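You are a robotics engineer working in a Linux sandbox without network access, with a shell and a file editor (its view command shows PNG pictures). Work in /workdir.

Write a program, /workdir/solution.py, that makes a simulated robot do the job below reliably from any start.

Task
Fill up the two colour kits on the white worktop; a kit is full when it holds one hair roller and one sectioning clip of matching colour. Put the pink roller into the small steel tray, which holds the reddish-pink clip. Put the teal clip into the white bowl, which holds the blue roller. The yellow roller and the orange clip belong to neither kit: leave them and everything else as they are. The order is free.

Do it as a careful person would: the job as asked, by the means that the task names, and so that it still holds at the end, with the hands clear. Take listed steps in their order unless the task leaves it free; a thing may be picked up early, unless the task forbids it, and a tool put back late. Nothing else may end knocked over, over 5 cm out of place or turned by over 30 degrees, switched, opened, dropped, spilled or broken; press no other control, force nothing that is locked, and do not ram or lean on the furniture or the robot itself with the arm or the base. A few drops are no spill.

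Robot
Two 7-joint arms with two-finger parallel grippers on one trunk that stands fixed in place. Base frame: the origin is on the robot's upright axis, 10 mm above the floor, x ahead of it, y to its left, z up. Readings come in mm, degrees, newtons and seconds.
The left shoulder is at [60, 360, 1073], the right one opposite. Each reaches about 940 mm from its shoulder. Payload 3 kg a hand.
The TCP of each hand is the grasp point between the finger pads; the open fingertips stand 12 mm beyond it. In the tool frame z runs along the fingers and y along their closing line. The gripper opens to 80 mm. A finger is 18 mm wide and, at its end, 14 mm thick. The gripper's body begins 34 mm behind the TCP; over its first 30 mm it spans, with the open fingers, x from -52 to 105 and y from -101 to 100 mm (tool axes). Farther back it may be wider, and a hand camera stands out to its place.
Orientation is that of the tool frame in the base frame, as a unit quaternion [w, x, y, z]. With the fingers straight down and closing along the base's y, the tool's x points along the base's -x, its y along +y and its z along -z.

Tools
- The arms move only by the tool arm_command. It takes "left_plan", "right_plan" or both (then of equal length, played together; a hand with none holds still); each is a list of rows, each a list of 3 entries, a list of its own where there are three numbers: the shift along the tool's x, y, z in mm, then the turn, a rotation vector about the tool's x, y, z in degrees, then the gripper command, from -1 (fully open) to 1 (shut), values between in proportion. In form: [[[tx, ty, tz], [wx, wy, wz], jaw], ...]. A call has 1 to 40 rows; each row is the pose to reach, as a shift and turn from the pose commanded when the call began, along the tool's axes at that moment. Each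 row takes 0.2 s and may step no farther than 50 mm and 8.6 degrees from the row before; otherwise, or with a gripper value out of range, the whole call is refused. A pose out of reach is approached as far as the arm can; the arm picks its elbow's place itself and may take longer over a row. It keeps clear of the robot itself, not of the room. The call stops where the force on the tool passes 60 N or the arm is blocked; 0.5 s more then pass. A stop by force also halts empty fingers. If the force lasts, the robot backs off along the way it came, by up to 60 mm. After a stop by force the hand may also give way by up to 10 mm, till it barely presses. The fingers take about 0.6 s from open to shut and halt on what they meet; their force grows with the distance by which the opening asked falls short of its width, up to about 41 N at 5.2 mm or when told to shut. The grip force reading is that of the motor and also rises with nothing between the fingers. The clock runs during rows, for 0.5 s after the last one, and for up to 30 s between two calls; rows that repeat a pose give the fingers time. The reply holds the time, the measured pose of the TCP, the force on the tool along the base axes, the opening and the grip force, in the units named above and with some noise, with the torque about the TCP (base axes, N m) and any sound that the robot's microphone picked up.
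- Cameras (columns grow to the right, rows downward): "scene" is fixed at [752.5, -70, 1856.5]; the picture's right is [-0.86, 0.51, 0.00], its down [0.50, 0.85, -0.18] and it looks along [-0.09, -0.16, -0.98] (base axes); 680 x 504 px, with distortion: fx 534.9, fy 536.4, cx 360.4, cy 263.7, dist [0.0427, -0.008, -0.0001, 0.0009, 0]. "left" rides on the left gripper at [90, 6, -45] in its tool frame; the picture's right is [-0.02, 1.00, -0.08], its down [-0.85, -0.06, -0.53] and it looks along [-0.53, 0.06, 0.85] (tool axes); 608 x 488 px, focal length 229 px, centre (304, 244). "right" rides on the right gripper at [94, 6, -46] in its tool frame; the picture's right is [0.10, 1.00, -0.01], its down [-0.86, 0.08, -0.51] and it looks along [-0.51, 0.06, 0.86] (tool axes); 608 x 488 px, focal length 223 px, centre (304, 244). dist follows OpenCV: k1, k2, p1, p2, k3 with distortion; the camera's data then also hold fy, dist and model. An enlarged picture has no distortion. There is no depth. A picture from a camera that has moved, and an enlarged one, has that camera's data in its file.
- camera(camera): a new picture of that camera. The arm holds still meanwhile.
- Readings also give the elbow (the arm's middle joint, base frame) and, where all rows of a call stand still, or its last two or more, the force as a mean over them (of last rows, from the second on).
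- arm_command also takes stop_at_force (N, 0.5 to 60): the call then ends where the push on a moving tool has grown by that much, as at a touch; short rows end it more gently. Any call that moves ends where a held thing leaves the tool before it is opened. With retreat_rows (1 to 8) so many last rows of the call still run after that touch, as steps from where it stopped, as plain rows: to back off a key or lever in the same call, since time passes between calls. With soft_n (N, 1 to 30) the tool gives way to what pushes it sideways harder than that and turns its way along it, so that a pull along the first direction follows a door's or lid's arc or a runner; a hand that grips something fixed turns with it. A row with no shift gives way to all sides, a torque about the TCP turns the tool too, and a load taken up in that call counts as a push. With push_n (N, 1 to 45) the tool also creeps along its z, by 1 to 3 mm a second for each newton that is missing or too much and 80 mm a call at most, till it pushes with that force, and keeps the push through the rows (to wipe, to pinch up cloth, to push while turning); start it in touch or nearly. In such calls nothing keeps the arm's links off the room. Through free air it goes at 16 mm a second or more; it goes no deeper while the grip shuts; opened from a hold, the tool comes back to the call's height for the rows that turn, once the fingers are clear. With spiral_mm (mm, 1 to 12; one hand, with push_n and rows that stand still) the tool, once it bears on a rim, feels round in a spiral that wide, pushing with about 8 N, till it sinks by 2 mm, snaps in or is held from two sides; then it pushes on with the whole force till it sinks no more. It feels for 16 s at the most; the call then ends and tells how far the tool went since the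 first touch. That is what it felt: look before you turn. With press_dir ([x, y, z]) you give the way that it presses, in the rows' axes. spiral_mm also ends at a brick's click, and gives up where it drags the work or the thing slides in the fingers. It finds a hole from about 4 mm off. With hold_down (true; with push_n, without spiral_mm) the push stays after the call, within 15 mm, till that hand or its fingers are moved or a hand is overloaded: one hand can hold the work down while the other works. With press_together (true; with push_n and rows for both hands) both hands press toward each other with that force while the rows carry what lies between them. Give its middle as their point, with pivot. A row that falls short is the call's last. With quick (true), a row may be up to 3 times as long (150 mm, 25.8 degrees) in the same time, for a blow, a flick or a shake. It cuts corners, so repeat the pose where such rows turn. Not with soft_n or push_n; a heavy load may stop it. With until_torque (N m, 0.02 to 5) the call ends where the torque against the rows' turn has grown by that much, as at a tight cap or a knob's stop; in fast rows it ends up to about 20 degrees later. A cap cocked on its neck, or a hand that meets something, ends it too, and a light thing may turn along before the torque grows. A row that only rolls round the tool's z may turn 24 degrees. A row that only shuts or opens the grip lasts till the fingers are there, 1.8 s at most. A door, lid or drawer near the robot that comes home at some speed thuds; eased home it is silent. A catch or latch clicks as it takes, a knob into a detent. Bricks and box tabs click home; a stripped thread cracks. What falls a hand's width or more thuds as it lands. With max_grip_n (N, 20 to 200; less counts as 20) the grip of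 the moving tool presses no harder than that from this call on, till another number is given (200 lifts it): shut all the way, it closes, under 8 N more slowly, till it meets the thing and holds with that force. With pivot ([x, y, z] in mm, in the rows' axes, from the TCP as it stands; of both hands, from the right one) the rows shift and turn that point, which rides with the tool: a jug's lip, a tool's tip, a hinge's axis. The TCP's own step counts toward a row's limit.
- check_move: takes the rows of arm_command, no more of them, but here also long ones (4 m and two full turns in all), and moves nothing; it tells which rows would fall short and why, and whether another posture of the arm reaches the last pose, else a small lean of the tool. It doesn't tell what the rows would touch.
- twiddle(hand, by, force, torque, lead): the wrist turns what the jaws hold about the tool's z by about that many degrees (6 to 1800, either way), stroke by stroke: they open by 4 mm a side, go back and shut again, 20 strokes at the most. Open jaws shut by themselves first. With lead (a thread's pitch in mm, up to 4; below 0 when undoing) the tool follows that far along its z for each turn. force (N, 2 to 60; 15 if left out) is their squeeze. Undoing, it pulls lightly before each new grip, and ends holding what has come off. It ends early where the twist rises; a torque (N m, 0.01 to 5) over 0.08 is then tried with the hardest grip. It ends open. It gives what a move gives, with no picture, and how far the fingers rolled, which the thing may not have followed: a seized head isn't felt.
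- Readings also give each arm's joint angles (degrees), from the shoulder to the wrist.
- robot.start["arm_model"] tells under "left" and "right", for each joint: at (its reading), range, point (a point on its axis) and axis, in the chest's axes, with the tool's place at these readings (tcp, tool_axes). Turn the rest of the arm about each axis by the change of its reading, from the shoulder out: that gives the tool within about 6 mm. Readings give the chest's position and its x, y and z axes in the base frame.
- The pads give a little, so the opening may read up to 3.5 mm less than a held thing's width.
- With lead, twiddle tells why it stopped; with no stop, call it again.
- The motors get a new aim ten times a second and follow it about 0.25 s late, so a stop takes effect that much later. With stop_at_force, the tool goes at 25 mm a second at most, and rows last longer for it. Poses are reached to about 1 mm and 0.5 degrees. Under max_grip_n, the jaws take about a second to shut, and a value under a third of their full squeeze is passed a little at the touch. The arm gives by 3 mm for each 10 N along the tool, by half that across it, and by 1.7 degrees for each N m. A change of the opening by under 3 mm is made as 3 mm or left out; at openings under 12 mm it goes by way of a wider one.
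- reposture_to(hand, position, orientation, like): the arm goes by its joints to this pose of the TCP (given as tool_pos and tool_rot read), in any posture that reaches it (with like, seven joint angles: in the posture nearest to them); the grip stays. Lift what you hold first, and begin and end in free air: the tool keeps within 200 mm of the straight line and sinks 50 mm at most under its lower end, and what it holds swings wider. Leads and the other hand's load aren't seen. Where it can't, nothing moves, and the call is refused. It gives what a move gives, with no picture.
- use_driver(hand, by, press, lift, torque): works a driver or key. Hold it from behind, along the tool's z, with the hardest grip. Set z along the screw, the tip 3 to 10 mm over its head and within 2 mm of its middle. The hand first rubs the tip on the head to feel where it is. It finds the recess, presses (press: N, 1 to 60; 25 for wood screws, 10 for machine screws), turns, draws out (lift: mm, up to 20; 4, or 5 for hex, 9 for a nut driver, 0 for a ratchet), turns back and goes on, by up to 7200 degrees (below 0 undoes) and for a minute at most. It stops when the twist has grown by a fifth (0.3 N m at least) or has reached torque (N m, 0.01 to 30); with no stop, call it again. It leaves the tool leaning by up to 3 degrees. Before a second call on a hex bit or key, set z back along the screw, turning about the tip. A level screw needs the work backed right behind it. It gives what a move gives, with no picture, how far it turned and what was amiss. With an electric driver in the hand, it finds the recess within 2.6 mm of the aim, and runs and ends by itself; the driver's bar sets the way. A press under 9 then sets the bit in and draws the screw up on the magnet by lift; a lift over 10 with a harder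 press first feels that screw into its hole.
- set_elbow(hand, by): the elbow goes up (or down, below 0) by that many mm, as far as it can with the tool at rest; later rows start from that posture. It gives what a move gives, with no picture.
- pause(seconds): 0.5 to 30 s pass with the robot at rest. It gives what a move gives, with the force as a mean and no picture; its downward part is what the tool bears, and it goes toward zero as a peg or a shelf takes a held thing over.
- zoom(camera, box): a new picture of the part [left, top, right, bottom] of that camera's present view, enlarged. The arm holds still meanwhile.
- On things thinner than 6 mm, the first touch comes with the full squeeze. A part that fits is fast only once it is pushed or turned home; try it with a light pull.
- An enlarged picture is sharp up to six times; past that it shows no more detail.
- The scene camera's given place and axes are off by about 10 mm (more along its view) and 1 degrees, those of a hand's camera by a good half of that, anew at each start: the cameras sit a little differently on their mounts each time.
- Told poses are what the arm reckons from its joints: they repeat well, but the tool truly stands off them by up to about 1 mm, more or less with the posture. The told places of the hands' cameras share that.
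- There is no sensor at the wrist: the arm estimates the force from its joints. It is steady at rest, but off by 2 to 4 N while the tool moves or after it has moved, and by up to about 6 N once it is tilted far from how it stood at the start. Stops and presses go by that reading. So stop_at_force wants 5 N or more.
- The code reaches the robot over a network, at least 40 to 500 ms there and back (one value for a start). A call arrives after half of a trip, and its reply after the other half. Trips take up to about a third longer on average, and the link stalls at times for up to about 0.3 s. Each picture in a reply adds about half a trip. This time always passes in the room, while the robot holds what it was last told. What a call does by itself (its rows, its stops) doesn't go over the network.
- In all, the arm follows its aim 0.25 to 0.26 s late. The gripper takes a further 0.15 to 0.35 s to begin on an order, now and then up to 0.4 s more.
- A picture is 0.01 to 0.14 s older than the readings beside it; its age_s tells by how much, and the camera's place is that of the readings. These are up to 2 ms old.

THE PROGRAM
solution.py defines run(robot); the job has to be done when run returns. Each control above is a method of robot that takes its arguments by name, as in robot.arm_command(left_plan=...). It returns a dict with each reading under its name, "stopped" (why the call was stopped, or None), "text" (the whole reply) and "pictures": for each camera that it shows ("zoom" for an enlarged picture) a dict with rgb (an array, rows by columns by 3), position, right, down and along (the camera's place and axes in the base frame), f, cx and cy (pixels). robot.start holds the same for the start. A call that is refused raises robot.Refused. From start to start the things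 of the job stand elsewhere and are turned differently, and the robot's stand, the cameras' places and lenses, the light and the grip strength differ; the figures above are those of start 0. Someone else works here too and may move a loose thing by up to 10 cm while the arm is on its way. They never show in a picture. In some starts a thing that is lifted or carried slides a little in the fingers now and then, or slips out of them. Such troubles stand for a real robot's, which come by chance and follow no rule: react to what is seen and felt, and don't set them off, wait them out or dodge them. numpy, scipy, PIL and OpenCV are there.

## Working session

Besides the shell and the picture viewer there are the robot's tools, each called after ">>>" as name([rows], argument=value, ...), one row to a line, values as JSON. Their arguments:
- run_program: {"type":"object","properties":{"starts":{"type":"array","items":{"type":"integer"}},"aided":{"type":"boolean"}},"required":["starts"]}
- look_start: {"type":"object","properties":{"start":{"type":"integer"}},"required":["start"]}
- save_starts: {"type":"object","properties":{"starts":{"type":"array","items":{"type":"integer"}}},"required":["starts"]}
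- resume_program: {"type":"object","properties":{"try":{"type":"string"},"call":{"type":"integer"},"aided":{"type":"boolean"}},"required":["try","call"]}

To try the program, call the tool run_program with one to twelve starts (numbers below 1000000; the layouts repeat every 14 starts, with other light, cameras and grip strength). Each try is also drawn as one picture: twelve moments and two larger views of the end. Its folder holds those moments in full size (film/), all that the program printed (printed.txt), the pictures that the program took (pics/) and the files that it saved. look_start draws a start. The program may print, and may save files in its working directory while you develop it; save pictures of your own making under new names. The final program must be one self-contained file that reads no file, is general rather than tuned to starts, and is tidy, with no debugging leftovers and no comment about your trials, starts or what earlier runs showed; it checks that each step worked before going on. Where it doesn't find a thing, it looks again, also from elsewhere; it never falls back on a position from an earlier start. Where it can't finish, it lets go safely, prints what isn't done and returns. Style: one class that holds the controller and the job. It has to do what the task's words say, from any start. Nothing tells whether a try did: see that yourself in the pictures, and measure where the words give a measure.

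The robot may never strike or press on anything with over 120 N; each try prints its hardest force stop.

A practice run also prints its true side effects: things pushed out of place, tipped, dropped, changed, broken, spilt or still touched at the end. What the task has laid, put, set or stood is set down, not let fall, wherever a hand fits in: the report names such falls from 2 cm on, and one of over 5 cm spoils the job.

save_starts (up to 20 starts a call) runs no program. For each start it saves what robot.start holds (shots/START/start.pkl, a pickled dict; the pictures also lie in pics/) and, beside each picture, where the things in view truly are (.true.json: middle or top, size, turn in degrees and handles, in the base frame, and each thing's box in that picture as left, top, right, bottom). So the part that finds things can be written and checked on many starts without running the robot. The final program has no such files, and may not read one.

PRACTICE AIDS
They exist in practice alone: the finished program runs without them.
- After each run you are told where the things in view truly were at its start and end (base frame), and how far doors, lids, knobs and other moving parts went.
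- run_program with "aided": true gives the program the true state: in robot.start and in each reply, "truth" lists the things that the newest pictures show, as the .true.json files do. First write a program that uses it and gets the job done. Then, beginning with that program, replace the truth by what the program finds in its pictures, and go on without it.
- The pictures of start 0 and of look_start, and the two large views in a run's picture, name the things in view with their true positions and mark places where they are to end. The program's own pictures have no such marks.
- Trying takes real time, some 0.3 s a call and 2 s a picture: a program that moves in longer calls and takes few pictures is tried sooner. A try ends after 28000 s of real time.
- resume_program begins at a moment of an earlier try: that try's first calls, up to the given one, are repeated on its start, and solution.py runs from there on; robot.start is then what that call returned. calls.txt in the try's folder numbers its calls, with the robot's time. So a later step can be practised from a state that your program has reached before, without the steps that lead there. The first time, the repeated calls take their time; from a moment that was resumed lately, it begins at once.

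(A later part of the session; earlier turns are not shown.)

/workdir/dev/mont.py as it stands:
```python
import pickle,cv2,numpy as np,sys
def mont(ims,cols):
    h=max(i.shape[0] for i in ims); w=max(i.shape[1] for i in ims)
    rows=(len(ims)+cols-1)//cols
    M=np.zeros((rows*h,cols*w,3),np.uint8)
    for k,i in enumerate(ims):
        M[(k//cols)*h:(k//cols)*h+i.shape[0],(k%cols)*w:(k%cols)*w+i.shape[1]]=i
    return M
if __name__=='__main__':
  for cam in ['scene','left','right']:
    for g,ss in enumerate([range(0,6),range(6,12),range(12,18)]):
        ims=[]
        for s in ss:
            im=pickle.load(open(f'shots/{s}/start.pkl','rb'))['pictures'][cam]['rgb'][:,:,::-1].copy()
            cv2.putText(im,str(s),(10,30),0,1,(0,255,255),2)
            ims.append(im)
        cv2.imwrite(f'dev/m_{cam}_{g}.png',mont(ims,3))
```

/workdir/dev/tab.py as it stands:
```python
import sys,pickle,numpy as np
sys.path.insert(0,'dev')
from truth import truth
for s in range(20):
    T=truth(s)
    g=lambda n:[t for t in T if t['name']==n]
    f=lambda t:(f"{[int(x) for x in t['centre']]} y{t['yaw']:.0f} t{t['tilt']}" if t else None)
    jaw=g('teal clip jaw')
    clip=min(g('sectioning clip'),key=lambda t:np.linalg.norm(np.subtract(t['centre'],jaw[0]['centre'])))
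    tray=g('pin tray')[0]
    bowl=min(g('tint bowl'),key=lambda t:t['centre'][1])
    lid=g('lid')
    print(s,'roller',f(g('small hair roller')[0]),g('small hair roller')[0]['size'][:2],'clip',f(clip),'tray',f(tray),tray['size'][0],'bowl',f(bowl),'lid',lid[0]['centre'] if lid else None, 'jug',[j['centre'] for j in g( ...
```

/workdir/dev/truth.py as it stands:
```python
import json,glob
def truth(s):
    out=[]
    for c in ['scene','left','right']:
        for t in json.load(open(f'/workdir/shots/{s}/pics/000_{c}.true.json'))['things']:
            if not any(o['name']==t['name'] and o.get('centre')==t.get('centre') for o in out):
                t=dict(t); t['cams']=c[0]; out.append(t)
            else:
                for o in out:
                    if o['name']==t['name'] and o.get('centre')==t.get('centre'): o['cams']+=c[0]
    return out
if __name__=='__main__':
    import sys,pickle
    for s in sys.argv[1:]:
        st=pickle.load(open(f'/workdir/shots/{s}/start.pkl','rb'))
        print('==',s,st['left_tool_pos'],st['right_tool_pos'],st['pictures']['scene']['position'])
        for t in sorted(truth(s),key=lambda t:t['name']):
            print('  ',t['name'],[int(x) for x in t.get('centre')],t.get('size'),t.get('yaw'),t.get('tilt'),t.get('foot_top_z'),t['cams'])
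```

>>> look_start(start=3)

```text
time: 0.0
left_tool_pos: [639.5, 191.3, 1238.1]
left_tool_rot: [0.0, 0.0, 1.0, 0.0]
left_ft_force: [0.0, 0.0, 0.0]
left_ft_torque: [0.0, 0.0, 0.0]
left_gripper_width: 80.0
left_grip_force: 0.0
left_joint angles: [10.7, 8.8, 6.2, 82.7, -1.0, 88.6, 16.8]
left_elbow: [186.0, 326.9, 1373.0]
right_tool_pos: [637.6, -265.2, 1250.5]
right_tool_rot: [0.0, 0.0, 1.0, 0.0]
right_ft_force: [0.0, 0.0, 0.0]
right_ft_torque: [0.0, 0.0, 0.0]
right_gripper_width: 80.0
right_grip_force: 0.0
right_joint angles: [5.4, 5.5, 4.2, 85.2, -0.4, 89.3, 9.6]
right_elbow: [171.1, -343.0, 1379.9]
chest position: [0.1, -0.0, 1073.1]
chest axes: [[1.0, 0.0001, 0.0], [-0.0001, 1.0, 0.0], [0.0, 0.0, 1.0]]
pictures: runs/002_start3/pics/000_scene.png, runs/002_start3/pics/000_right.png, runs/002_start3/pics/000_left.png
```

```bash
cd /workdir; sed -i "s/clip=min(g('sectioning clip'),key=lambda t:np.linalg.norm(np.subtract(t\['centre'\],jaw\[0\]\['centre'\])))/clip=min(g('sectioning clip'),key=lambda t:np.linalg.norm(np.subtract(t['centre'],jaw[0]['centre']))) if jaw else None/" dev/tab.py; python3 dev/tab.py | tail -9; python3 dev/truth.py 11 13 | grep -v "hair grip"
```

```text
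11 roller [663, -401, 935] y-86 t90 [63.0, 27.0] clip None tray [701, -269, 913] y-179 t0 110.0 bowl [747, -106, 933] y-175 t0 lid [807.0, 40.0, 1056.0] jug []
12 roller [571, -51, 946] y161 t90 [63.0, 27.0] clip [614, 295, 921] y-7 t1 tray [846, -68, 924] y177 t0 110.0 bowl [841, 92, 945] y171 t0 lid [896.0, 314.0, 1067.0] jug []
13 roller [682, -296, 920] y68 t3 [63.0, 27.0] clip [649, -72, 911] y175 t1 tray [779, -128, 915] y166 t0 110.0 bowl [807, 8, 935] y162 t0 lid None jug []
14 roller [776, -294, 932] y-161 t90 [63.0, 27.0] clip [646, -206, 907] y-119 t1 tray [772, -179, 910] y158 t0 110.0 bowl [810, -32, 930] y-168 t0 lid [891.0, 92.0, 1053.0] jug []
15 roller [666, -68, 934] y104 t90 [63.0, 27.0] clip [652, 60, 909] y-6 t1 tray [845, -35, 912] y-179 t0 110.0 bowl [830, 115, 933] y-179 t0 lid [900.0, 328.0, 1055.0] jug []
16 roller [585, 11, 940] y114 t90 [63.0, 27.0] clip [599, -105, 915] y68 t1 tray [734, -42, 918] y169 t0 110.0 bowl [739, 108, 939] y-163 t0 lid [796.0, 314.0, 1061.0] jug []
17 roller [735, -223, 923] y-166 t0 [63.0, 27.0] clip None tray [749, -78, 920] y180 t0 110.0 bowl [746, 116, 940] y-159 t0 lid [740.0, 324.0, 1062.0] jug [[900.0, 248.0, 982.0]]
18 roller [768, -106, 946] y-176 t90 [63.0, 27.0] clip [557, 266, 921] y-147 t1 tray [799, -8, 924] y-169 t0 110.0 bowl [812, 124, 945] y-180 t0 lid [833.0, 380.0, 1067.0] jug []
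19 roller [762, -138, 941] y32 t90 [63.0, 27.0] clip [629, 11, 916] y74 t1 tray [749, -65, 919] y-158 t0 110.0 bowl [735, 113, 940] y-172 t0 lid [776.0, 249.0, 1062.0] jug []
== 11 [619.0, 80.4, 1234.4] [489.0, -480.8, 1183.5] [ 419.   -11.5 1804.4]
   developer bottle [807, 40, 982] [60.0, 60.0, 158.0] -49.0 0 [903.0, 1061.0] slr
   lid [807, 40, 1056] [35.0, 35.0, 18.0] -49.0 0 [1047.0, 1065.0] slr
   medium hair roller [747, -106, 925] [63.0, 35.0, 35.0] -175.0 0 [907.0, 942.0] slr
   orange clip jaw [564, -334, 910] None None None None slr
   pin tray [701, -269, 913] [110.0, 80.0, 20.0] -179.0 0 [903.0, 923.0] slr
   pink clip jaw [719, -267, 923] None None None None slr
   sectioning clip [640, -192, 910] [107.0, 14.0, 13.0] 168.0 1 [903.0, 916.0] slr
   sectioning clip [564, -346, 910] [107.0, 14.0, 13.0] 174.0 1 [903.0, 916.0] slr
   sectioning clip [721, -278, 924] [107.0, 14.0, 13.0] -178.0 11 [907.0, 940.0] slr
   small hair roller [663, -401, 935] [63.0, 27.0, 27.0] -86.0 90 [903.0, 966.0] slr
   tint bowl [747, -106, 933] [136.0, 133.0, 60.0] -175.0 0 [903.0, 964.0] slr
   tint bowl [663, 53, 933] [136.0, 133.0, 60.0] 174.0 0 [903.0, 964.0] slr
   tint brush [610, 204, 906] [210.0, 42.0, 5.0] -168.0 0 [903.0, 908.0] slr
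== 13 [332.7, 46.1, 1183.3] [502.1, -307.3, 1180.9] [ 632.9 -231.7 1907.3]
   orange clip jaw [641, -225, 911] None None None None slr
   pin tray [779, -128, 915] [110.0, 80.0, 20.0] 166.0 0 [905.0, 925.0] slr
   pink clip jaw [797, -130, 925] None None None None slr
   sectioning clip [649, -72, 911] [107.0, 14.0, 13.0] 175.0 1 [905.0, 918.0] slr
   sectioning clip [642, -237, 911] [107.0, 14.0, 13.0] 179.0 1 [905.0, 918.0] slr
   sectioning clip [795, -142, 925] [107.0, 14.0, 13.0] 166.0 11 [909.0, 942.0] slr
   small hair roller [682, -296, 920] [63.0, 27.0, 27.0] 68.0 3 [905.0, 935.0] slr
   teal clip jaw [649, -60, 911] None None None None slr
   tint bowl [807, 8, 935] [136.0, 133.0, 60.0] 162.0 0 [905.0, 965.0] slr
```

View /workdir/runs/002_start3/pics/000_right.png

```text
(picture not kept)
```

```bash
cd /workdir; cat > solution.py <<'E'
import numpy as np, pickle, cv2
from scipy.spatial.transform import Rotation as Rot
def quatR(q): return Rot.from_quat([q[1],q[2],q[3],q[0]]).as_matrix()
def proj(p,X):
    d=np.asarray(X,float)-p['position']; z=d@p['along']
    return np.array([p['cx']+p['f']*(d@p['right'])/z,p['cy']+p['f']*(d@p['down'])/z])
DOWN=np.diag([-1.,1,-1])
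def run(robot):
    st=robot.start; last=[st]; log=[]
    def pose(h): return np.array(last[0][h+'_tool_pos']),quatR(last[0][h+'_tool_rot'])
    def move(h,p,R,jaw=-1):
        p0,R0=pose(h); d=R0.T@(np.array(p)-p0); w=Rot.from_matrix(R0.T@R).as_rotvec(degrees=True)
        n=int(max(np.linalg.norm(d)/40,np.linalg.norm(w)/8))+1
        rows=[[list(d*(i+1)/n),list(w*(i+1)/n),jaw] for i in range(n)]
        print(robot.check_move(**{h+'_plan':rows}))
        r=robot.arm_command(**{h+'_plan':rows}); last[0]=r
        print(r['text'],list(r['pictures']),[k for k in r]); return r
    def cam(c):
        r=robot.camera(camera=c); log.append(r); return r
    def zoom(c,box):
        r=robot.zoom(camera=c,box=[int(b) for b in box]); log.append(r); p=r['pictures']['zoom']; print(box,{k:(v if k!='rgb' else v.shape) for k,v in p.items()}); return r
    T=st['truth']; print(T if not isinstance(T,list) else T[0])
    T=T if isinstance(T,list) else T['things']
    g=lambda n:[t for t in T if t['name']==n]
    tray=np.array(g('pin tray')[0]['centre']); bowl=np.array(min(g('tint bowl'),key=lambda t:t['centre'][1])['centre'])
    roller=np.array(g('small hair roller')[0]['centre']); clip=np.array(g('teal clip jaw')[0]['centre'])
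    sc=st['pictures']['scene']
    for X in (tray,bowl,roller,clip):
        u=proj(sc,X); zoom('scene',[u[0]-57,u[1]-50,u[0]+57,u[1]+50])
    print(cam('scene')['text'])
    Rz=lambda a:Rot.from_euler('z',a,degrees=True).as_matrix()
    Ry=lambda a:Rot.from_euler('y',a,degrees=True).as_matrix()
    Rx=lambda a:Rot.from_euler('x',a,degrees=True).as_matrix()
    move('left',[480,130,1200],DOWN)
    move('right',[480,-150,1230],Rx(58)@Rz(90)@DOWN)
    cam('right'); zoom('right',[150,90,450,390])
    move('left',[480,130,1200],Rz(90)@DOWN)
    cam('right'); zoom('right',[150,90,450,390])
    move('left',[480,130,1200],Rz(170)@DOWN)
    cam('right'); zoom('right',[150,90,450,390])
    move('left',[400,400,1250],DOWN)
    move('right',[500,-200,1200],DOWN)
    for X in (tray,bowl,roller,clip):
        move('right',[X[0]-10,X[1],1040],DOWN); r=cam('right')
        u=proj(r['pictures']['right'],X); zoom('right',[u[0]-100,u[1]-100,u[0]+100,u[1]+100])
    pickle.dump(log,open('log.pkl','wb'))
E
```

```text
(no output)
```

>>> run_program(starts=[0], aided=true)

```text
start 0: the program ran to its end; ended at 37 s after 39 calls; force stops 0; side effects: none; picture: runs/003_start0/film.png
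truly, at the start (base frame, mm): small hair roller middle [775.0, -294.0, 932.0], turned -161.0 degrees; pin tray middle [772.0, -179.0, 910.0], turned 158.0 degrees; sectioning clip middle [646.0, -206.0, 907.0], turned -119.0 degrees; tint bowl middle [810.0, -32.0, 930.0], turned -168.0 degrees; tint bowl middle [716.0, 102.0, 930.0], turned 177.0 degrees; orange clip jaw middle [634.0, -289.0, 907.0], turned to -0.0 degrees (shut 0.0, open 32.0); sectioning clip middle [635.0, -301.0, 907.0], turned 177.0 degrees; teal clip jaw middle [636.0, -201.0, 907.0], turned to -0.0 degrees (shut 0.0, open 32.0); lid middle [891.0, 92.0, 1053.0], turned -150.0 degrees; medium hair roller middle [810.0, -32.0, 922.0], turned -168.0 degrees; developer bottle middle [891.0, 92.0, 979.0], turned -150.0 degrees; hair grip middle [756.0, -201.0, 905.0], turned 158.0 degrees
truly, at the end (base frame, mm): small hair roller middle [775.0, -294.0, 932.0], turned -161.0 degrees; pin tray middle [772.0, -179.0, 910.0], turned 158.0 degrees; sectioning clip middle [646.0, -206.0, 907.0], turned -119.0 degrees; tint bowl middle [810.0, -32.0, 930.0], turned -168.0 degrees; teal clip jaw middle [636.0, -201.0, 907.0], turned to -0.0 degrees (shut 0.0, open 32.0); orange clip jaw middle [634.0, -289.0, 907.0], turned to -0.0 degrees (shut 0.0, open 32.0); sectioning clip middle [635.0, -301.0, 907.0], turned 177.0 degrees; hair grip middle [756.0, -201.0, 905.0], turned 158.0 degrees; hair grip middle [766.0, -177.0, 905.0], turned 163.0 degrees; hair grip middle [772.0, -194.0, 905.0], turned 153.0 degrees; sectioning clip middle [787.0, -196.0, 921.0], turned 161.0 degrees; pink clip jaw middle [789.0, -185.0, 920.0], turned to -0.0 degrees (shut 0.0, open 32.0); hair grip middle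 [776.0, -153.0, 905.0], turned 153.0 degrees; hair grip middle [782.0, -169.0, 905.0], turned 158.0 degrees; medium hair roller middle [810.0, -32.0, 922.0], turned -168.0 degrees; tint bowl middle [716.0, 102.0, 930.0], turned 177.0 degrees
truly, parts that move: orange clip jaw turns from 0 (shut) to 32 (open) degrees: -0 at the start, -0 to -0 on the way, -0 at the end; teal clip jaw turns from 0 (shut) to 32 (open) degrees: -0 at the start, -0 to -0 on the way, -0 at the end; pink clip jaw turns from 0 (shut) to 32 (open) degrees: -0 at the start, -0 to -0 on the way, -0 at the end
, 'moves': 'turns', 'axis': [0.0, 0.01, 1.0], 'pivot': [613.0, -293.0, 900.0], 'now': -0.0, 'shut_open': [0.0, 32.0]}, {'name': 'sectioning clip', 'centre': [635.0, -301.0, 907.0], 'size': [107.0, 14.0, 13.0], 'yaw': 177.0, 'tilt': 1, 'foot_top_z': [900.0, 913.0]}, {'name': 'hair grip', 'centre': [776.0, -153.0, 905.0], 'size': [52.0, 5.0, 2.0], 'yaw': 153.0, 'tilt': 0, 'foot_top_z': [904.0, 906.0]}, {'name': 'teal clip jaw', 'centre': [636.0, -201.0, 907.0], 'moves': 'turns', 'axis': [-0.01, 0.01, 1.0], 'pivot': [630.0, -221.0, 900.0], 'now': -0.0, 'shut_open': [0.0, 32.0]}, {'name': 'medium hair roller', 'centre': [810.0, -32.0, 922.0], 'size': [63.0, 35.0, 35.0], 'yaw': -168.0, 'tilt': 0, 'foot_top_z': [904.0, 939.0]}, {'name': 'large hair roller', 'centre': [994.0, -97.0, 921.0], 'size': [63.0, 43.0, 43.0], 'yaw': 121.0, 'tilt': 0, 'foot_top_z': [900.0, 943.0]}], 'pictures': {}}
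time: 36.7
left_tool_pos: [400.4, 399.5, 1250.8]
left_tool_rot: [0.001, -0.003, 1.0, 0.002]
left_ft_force: [0.6, -0.7, -1.4]
left_ft_torque: [0.06, -0.06, 0.05]
left_gripper_width: 80.0
left_grip_force: 0.1
left_joint angles: [-69.1, -54.0, 36.0, 125.5, 28.9, 100.9, -39.6]
left_elbow: [27.9, 141.1, 1312.8]
right_tool_pos: [625.4, -201.5, 1038.9]
right_tool_rot: [0.001, 0.001, 1.0, -0.002]
right_ft_force: [-0.7, -0.3, -0.2]
right_ft_torque: [0.07, -0.07, -0.04]
right_gripper_width: 80.0
right_grip_force: 0.1
right_joint angles: [13.9, 8.3, 1.9, 112.8, -0.6, 58.8, 16.2]
right_elbow: [183.0, -327.1, 1374.0]
right joints allow a turn about the tool's z of: [100.0, -220.0]
chest position: [0.1, -0.0, 1072.9]
chest axes: [[1.0, 0.0, -0.0002], [0.0, 1.0, 0.0001], [0.0002, -0.0001, 1.0]] [] ['stopped', 'text', 'time', 'left_tool_pos', 'left_tool_rot', 'left_ft_force', 'left_ft_torque', 'left_gripper_width', 'left_grip_force', 'left_joint angles', 'left_elbow', 'right_tool_pos', 'right_tool_rot', 'right_ft_force', 'right_ft_torque', 'right_gripper_width', 'right_grip_force', 'right_joint angles', 'right_elbow', "right joints allow a turn about the tool's z of", 'chest position', 'chest axes', 'truth', 'pictures']
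[np.float64(185.23307035506576), np.float64(141.7919976995804), np.float64(385.23307035506576), np.float64(341.7919976995804)] {'position': array([ 531.8, -195.4, 1084.3]), 'right': array([-0.0957,  0.9954,  0.0081]), 'down': array([0.8557, 0.0781, 0.5115]), 'along': array([ 0.5085,  0.0559, -0.8592]), 'f': 545.1, 'cx': 350.4, 'cy': 251.3, 'age_s': 0.092, 'rgb': (488, 608, 3)}
```

```bash
cd /workdir; ls runs/003_start0 runs/003_start0/pics; grep -o "^{'stopped'.\{0,420\}" runs/003_start0/printed.txt | sed "s/'truth.*//" ; grep "^\[np" runs/003_start0/printed.txt | sed 's/np.float64//g' | cut -c1-60,200-400; head -12 runs/003_start0/calls.txt | cut -c1-200
```

```text
runs/003_start0:
calls.txt
film
film.png
log.pkl
pics
printed.txt
solution.py

runs/003_start0/pics:
000_left.json
000_left.png
000_right.json
000_right.png
000_scene.json
000_scene.png
001_zoom.json
001_zoom.png
002_zoom.json
002_zoom.png
003_zoom.json
003_zoom.png
004_zoom.json
004_zoom.png
005_scene.json
005_scene.png
011_right.json
011_right.png
012_zoom.json
012_zoom.png
015_right.json
015_right.png
016_zoom.json
016_zoom.png
020_right.json
020_right.png
021_zoom.json
021_zoom.png
030_right.json
030_right.png
031_zoom.json
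031_zoom.png
034_right.json
034_right.png
035_zoom.json
035_zoom.png
039_right.json
039_right.png
040_zoom.json
040_zoom.png
043_right.json
043_right.png
044_zoom.json
044_zoom.png
{'stopped': None, 'text': 'every row is in reach', 'every row is in reach': '', 
{'stopped': None, 'text': 'every row is in reach', 'every row is in reach': '', 
{'stopped': None, 'text': 'every row is in reach', 'every row is in reach': '', 
{'stopped': None, 'text': 'left hand would fall short: row 8, 9, 10 (row 8: joint 2, 7 at its end (1 is at the shoulder); short by 1.0 mm and 6.0 degrees; another posture of the arm reaches the last pose)', 'left hand would fall short': 'row 8, 9, 10 (row 8: joint 2, 7 at its end (1 is at the shoulder); short by 1.0 mm and 6.0 degrees; another posture of the arm reaches the last pose)', 
{'stopped': None, 'text': 'every row is in reach', 'every row is in reach': '', 
{'stopped': None, 'text': 'every row is in reach', 'every row is in reach': '', 
{'stopped': None, 'text': 'every row is in reach', 'every row is in reach': '', 
{'stopped': None, 'text': 'right hand would fall short: row 4 (row 4: the arm is stretched; short by 38.0 mm and 0.0 degrees; no clear posture reaches the last pose from here; it does with the tool turned by [21.0, -21.0, 0.0] degrees about the base axes)', 'right hand would fall short': 'row 4 (row 4: the arm is stretched; short by 38.0 mm and 0.0 degrees; no clear posture reaches the last pose from here; it does with the too
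{'stopped': None, 'text': 'every row is in reach', 'every row is in reach': '', 
{'stopped': None, 'text': 'every row is in reach', 'every row is in reach': '', 
[(262.599618439148), (263.9672581603346), (376.599618439148)0.8472, -0.1812]), 'along': array([-0.092 , -0.1561, -0.9834]), 'f': 2723.8, 'cx': 550.6, 'cy': 3.3, 'age_s': 0.077, 'rgb': (507, 680, 3)}
[(285.4310945470171), (349.6968432932921), (399.431094547017  0.8472, -0.1812]), 'along': array([-0.092 , -0.1561, -0.9834]), 'f': 2737.8, 'cx': 434.1, 'cy': -434.7, 'age_s': 0.085, 'rgb': (507, 680, 3)}
[(227.79621456277732), (207.44583285255544), (341.796214562795,  0.8472, -0.1812]), 'along': array([-0.092 , -0.1561, -0.9834]), 'f': 2719.3, 'cx': 727.6, 'cy': 287.4, 'age_s': 0.095, 'rgb': (507, 680, 3)}
[(322.1472835989932), (215.2934653334928), (436.147283598993  0.8472, -0.1812]), 'along': array([-0.092 , -0.1561, -0.9834]), 'f': 2719.3, 'cx': 245.5, 'cy': 246.6, 'age_s': 0.082, 'rgb': (507, 680, 3)}
[(181.70338794658812), (145.55901548350758), (381.70338794655, 0.0807, 0.508 ]), 'along': array([ 0.5041,  0.064 , -0.8612]), 'f': 545.1, 'cx': 360.1, 'cy': 241.6, 'age_s': 0.093, 'rgb': (488, 608, 3)}
[(225.8943710524233), (169.28653565312402), (425.894371052420.0737, 0.5078]), 'along': array([ 0.5045,  0.058 , -0.8614]), 'f': 545.1, 'cx': 252.8, 'cy': 183.0, 'age_s': 0.091, 'rgb': (488, 608, 3)}
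[(184.99184270764266), (153.70659192858596), (384.991842707658, 0.0779, 0.5114]), 'along': array([ 0.5084,  0.056 , -0.8593]), 'f': 545.1, 'cx': 352.8, 'cy': 222.0, 'age_s': 0.09, 'rgb': (488, 608, 3)}
[(185.23307035506576), (141.7919976995804), (385.23307035506, 0.0781, 0.5115]), 'along': array([ 0.5085,  0.0559, -0.8592]), 'f': 545.1, 'cx': 350.4, 'cy': 251.3, 'age_s': 0.092, 'rgb': (488, 608, 3)}
1 0.2 s zoom
2 0.5 s zoom
3 0.8 s zoom
4 1.1 s zoom
5 1.5 s camera
6 1.8 s check_move
7 3.9 s arm_command
8 4.1 s check_move
9 7.4 s arm_command
10 7.6 s camera
11 8.0 s zoom
12 8.3 s check_move
```

View /workdir/runs/003_start0/film.png

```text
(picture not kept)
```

```bash
cd /workdir; cat > dev/m.py <<'E'
import sys,cv2
sys.path.insert(0,'/workdir/dev')
from mont import mont
# usage: m.py out cols scale files...
out,cols,sc=sys.argv[1],int(sys.argv[2]),float(sys.argv[3])
ims=[]
for f in sys.argv[4:]:
    im=cv2.imread(f); im=cv2.resize(im,None,fx=sc,fy=sc,interpolation=cv2.INTER_AREA)
    p=f.split('/'); cv2.putText(im,(p[-3] if len(p)>2 else '')+' '+p[-1][:-4],(4,14),0,0.45,(0,255,255),1); ims.append(im)
cv2.imwrite(out,mont(ims,cols))
E
P=runs/003_start0/pics; python3 dev/m.py dev/a.png 4 0.7 $P/00[1-4]_zoom.png $P/031_zoom.png $P/035_zoom.png $P/040_zoom.png $P/044_zoom.png;  python3 dev/m.py dev/b.png 3 0.8 $P/012_zoom.png $P/016_zoom.png $P/021_zoom.png
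```

```text
(no output)
```

View /workdir/dev/a.png

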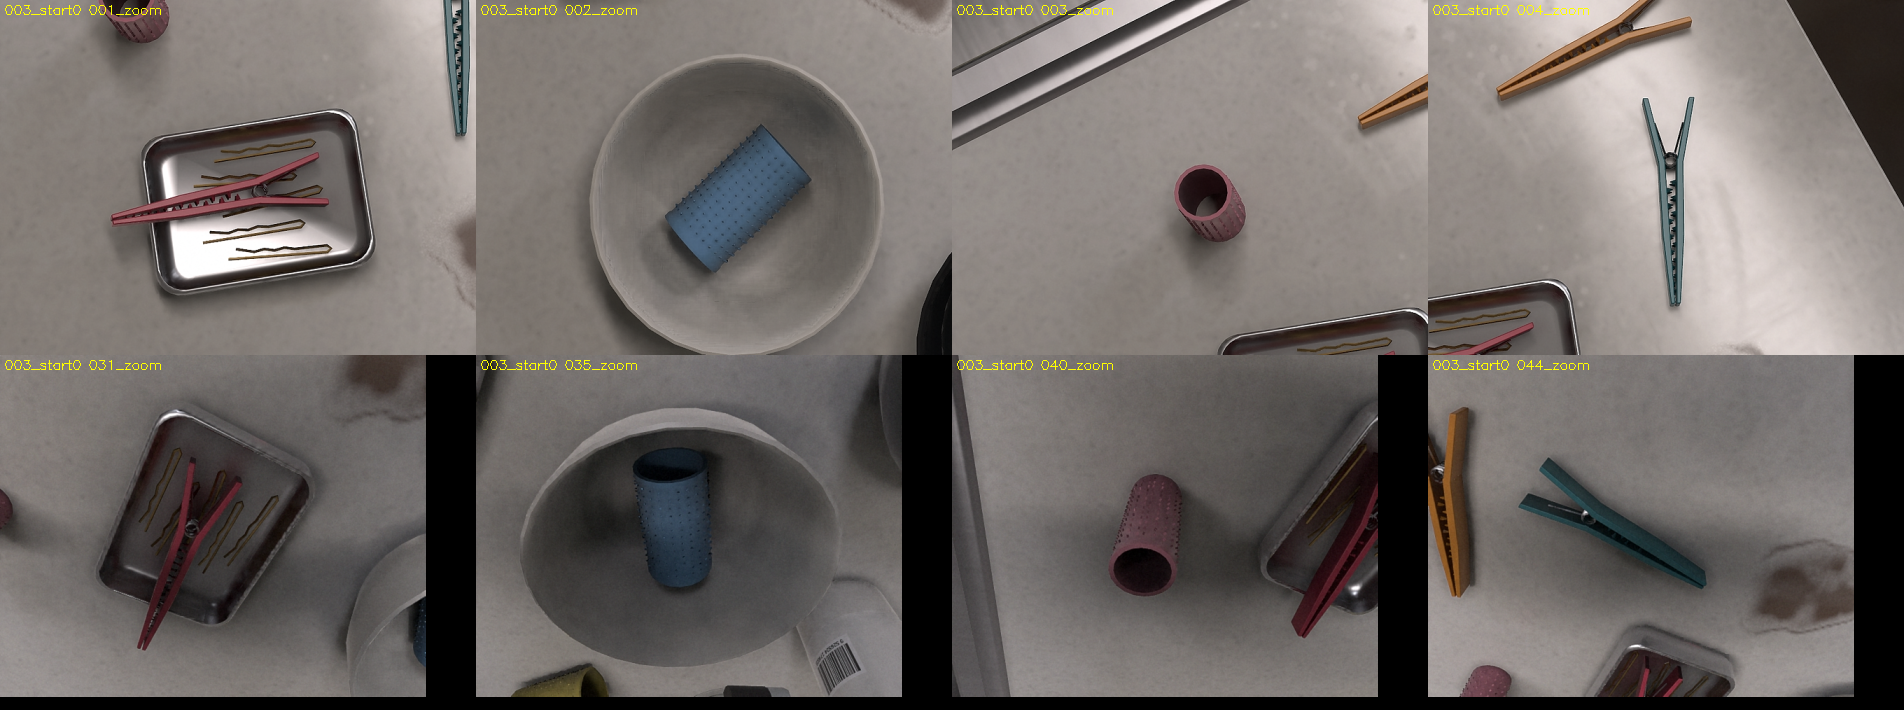

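View /workdir/dev/b.png

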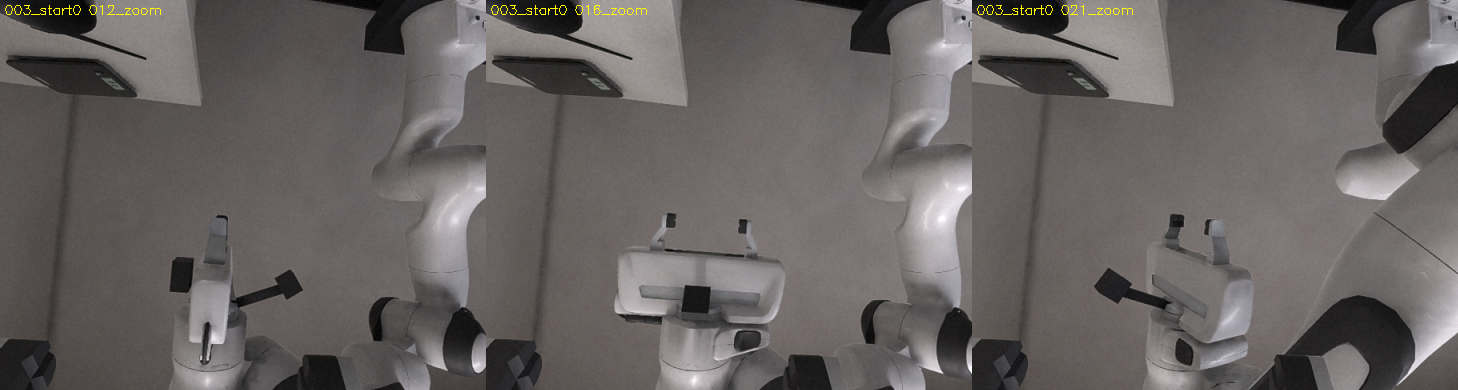

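```bash
cd /workdir; cat > solution.py <<'E'
import numpy as np, pickle, cv2
from scipy.spatial.transform import Rotation as Rot
def quatR(q): return Rot.from_quat([q[1],q[2],q[3],q[0]]).as_matrix()
def proj(p,X):
    d=np.asarray(X,float)-p['position']; z=d@p['along']
    return np.array([p['cx']+p['f']*(d@p['right'])/z,p['cy']+p['f']*(d@p['down'])/z])
DOWN=np.diag([-1.,1,-1])
SIDE={'left':1,'right':-1}
def rot(v): return Rot.from_rotvec(v,degrees=True).as_matrix()
def orient(a): return rot([a[0],a[1],0])@rot([0,0,a[2]])@DOWN
def angles(h,p,R):
    z=R[:,2]; ax=np.cross([0,0,-1],z); n=np.linalg.norm(ax)
    lean=ax/max(n,1e-9)*np.degrees(np.arctan2(n,-z[2]))
    Y=rot(lean).T@R@DOWN; yaw=np.degrees(np.arctan2(Y[1,0],Y[0,0]))
    mid=np.degrees(np.arctan2(p[1]-360*SIDE[h],p[0]-60))-45*SIDE[h]
    return np.array([lean[0],lean[1],mid+(yaw-mid+180)%360-180])
def run(robot):
    st=robot.start; last=[st]; log=[]
    def pose(h): return np.array(last[0][h+'_tool_pos']),quatR(last[0][h+'_tool_rot'])
    def move(h,p,R,jaw=-1):
        p=np.array(p,float); p0,R0=pose(h); a0=angles(h,p0,R0); a1=angles(h,p,R)
        n=int(max(np.linalg.norm(p-p0)/40,np.linalg.norm(a1-a0)/8))+1
        rows=[]
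        for t in list(np.linspace(0,1,n+1)[1:])+[1]:
            rows.append([list(R0.T@(p-p0)*t),list(Rot.from_matrix(R0.T@orient(a0+(a1-a0)*t)).as_rotvec(degrees=True)),jaw])
        r=robot.arm_command(**{h+'_plan':rows}); last[0]=r
        p1,R1=pose(h)
        print(h,np.round(p1-p,1),np.round(Rot.from_matrix(R1@R.T).as_rotvec(degrees=True),1),r[h+'_joint angles'],r[h+'_ft_force'],r['stopped']); return r
    def cam(c,tag):
        r=robot.camera(camera=c); log.append((tag,c,r)); return r
    def zoom(c,box,tag):
        r=robot.zoom(camera=c,box=[int(b) for b in box]); log.append((tag,c,r)); return r
    def zoom_at(c,pic,X,half,tag):
        u=proj(pic,X); H,W=pic['rgb'].shape[:2]; hw=half*W/H
        u=np.clip(u,[hw,half],[W-hw,H-half]); return zoom(c,[u[0]-hw,u[1]-half,u[0]+hw,u[1]+half],tag)
    T=st['truth']
    g=lambda n:[t for t in T if t['name']==n]
    tray=np.array(g('pin tray')[0]['centre']); bowl=np.array(min(g('tint bowl'),key=lambda t:t['centre'][1])['centre'])
    y0=bowl[1]-40
    park=lambda h:move(h,[400,470*SIDE[h],1200],DOWN)
    park('left'); park('right')
    r=cam('scene','scene'); sc=r['pictures']['scene']; T=r['truth']+T
    for dy in (-150,150):
        zoom_at('scene',sc,[730,y0+dy,910],110,'scenewide')
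    for n,X in (('tray',tray),('bowl',bowl),('roller',g('small hair roller')[0]['centre']),('clip',g('teal clip jaw')[0]['centre'] if g('teal clip jaw') else tray)):
        zoom_at('scene',sc,X,55,n)
    for h in ('right','left'):
        s=SIDE[h]
        for x,dy,z,lx,ly,yaw in [(600,120,1170,0,0,0),(640,20,1140,0,12,-30),(660,60,1170,-10,-10,90),(600,130,1120,0,-30,140),(650,30,1150,0,-32,185)]:
            move(h,[x,y0+s*dy,z],orient([-s*lx,ly,-s*yaw]))
            r=cam(h,'survey'); zoom_at(h,r['pictures'][h],[730,y0+s*50,910],110,'surveyzoom')
        park(h)
    print(log[-1][2]['text']); print(log[-2][2]['text'])
    pickle.dump(log,open('log.pkl','wb'))
E
```

```text
(no output)
```

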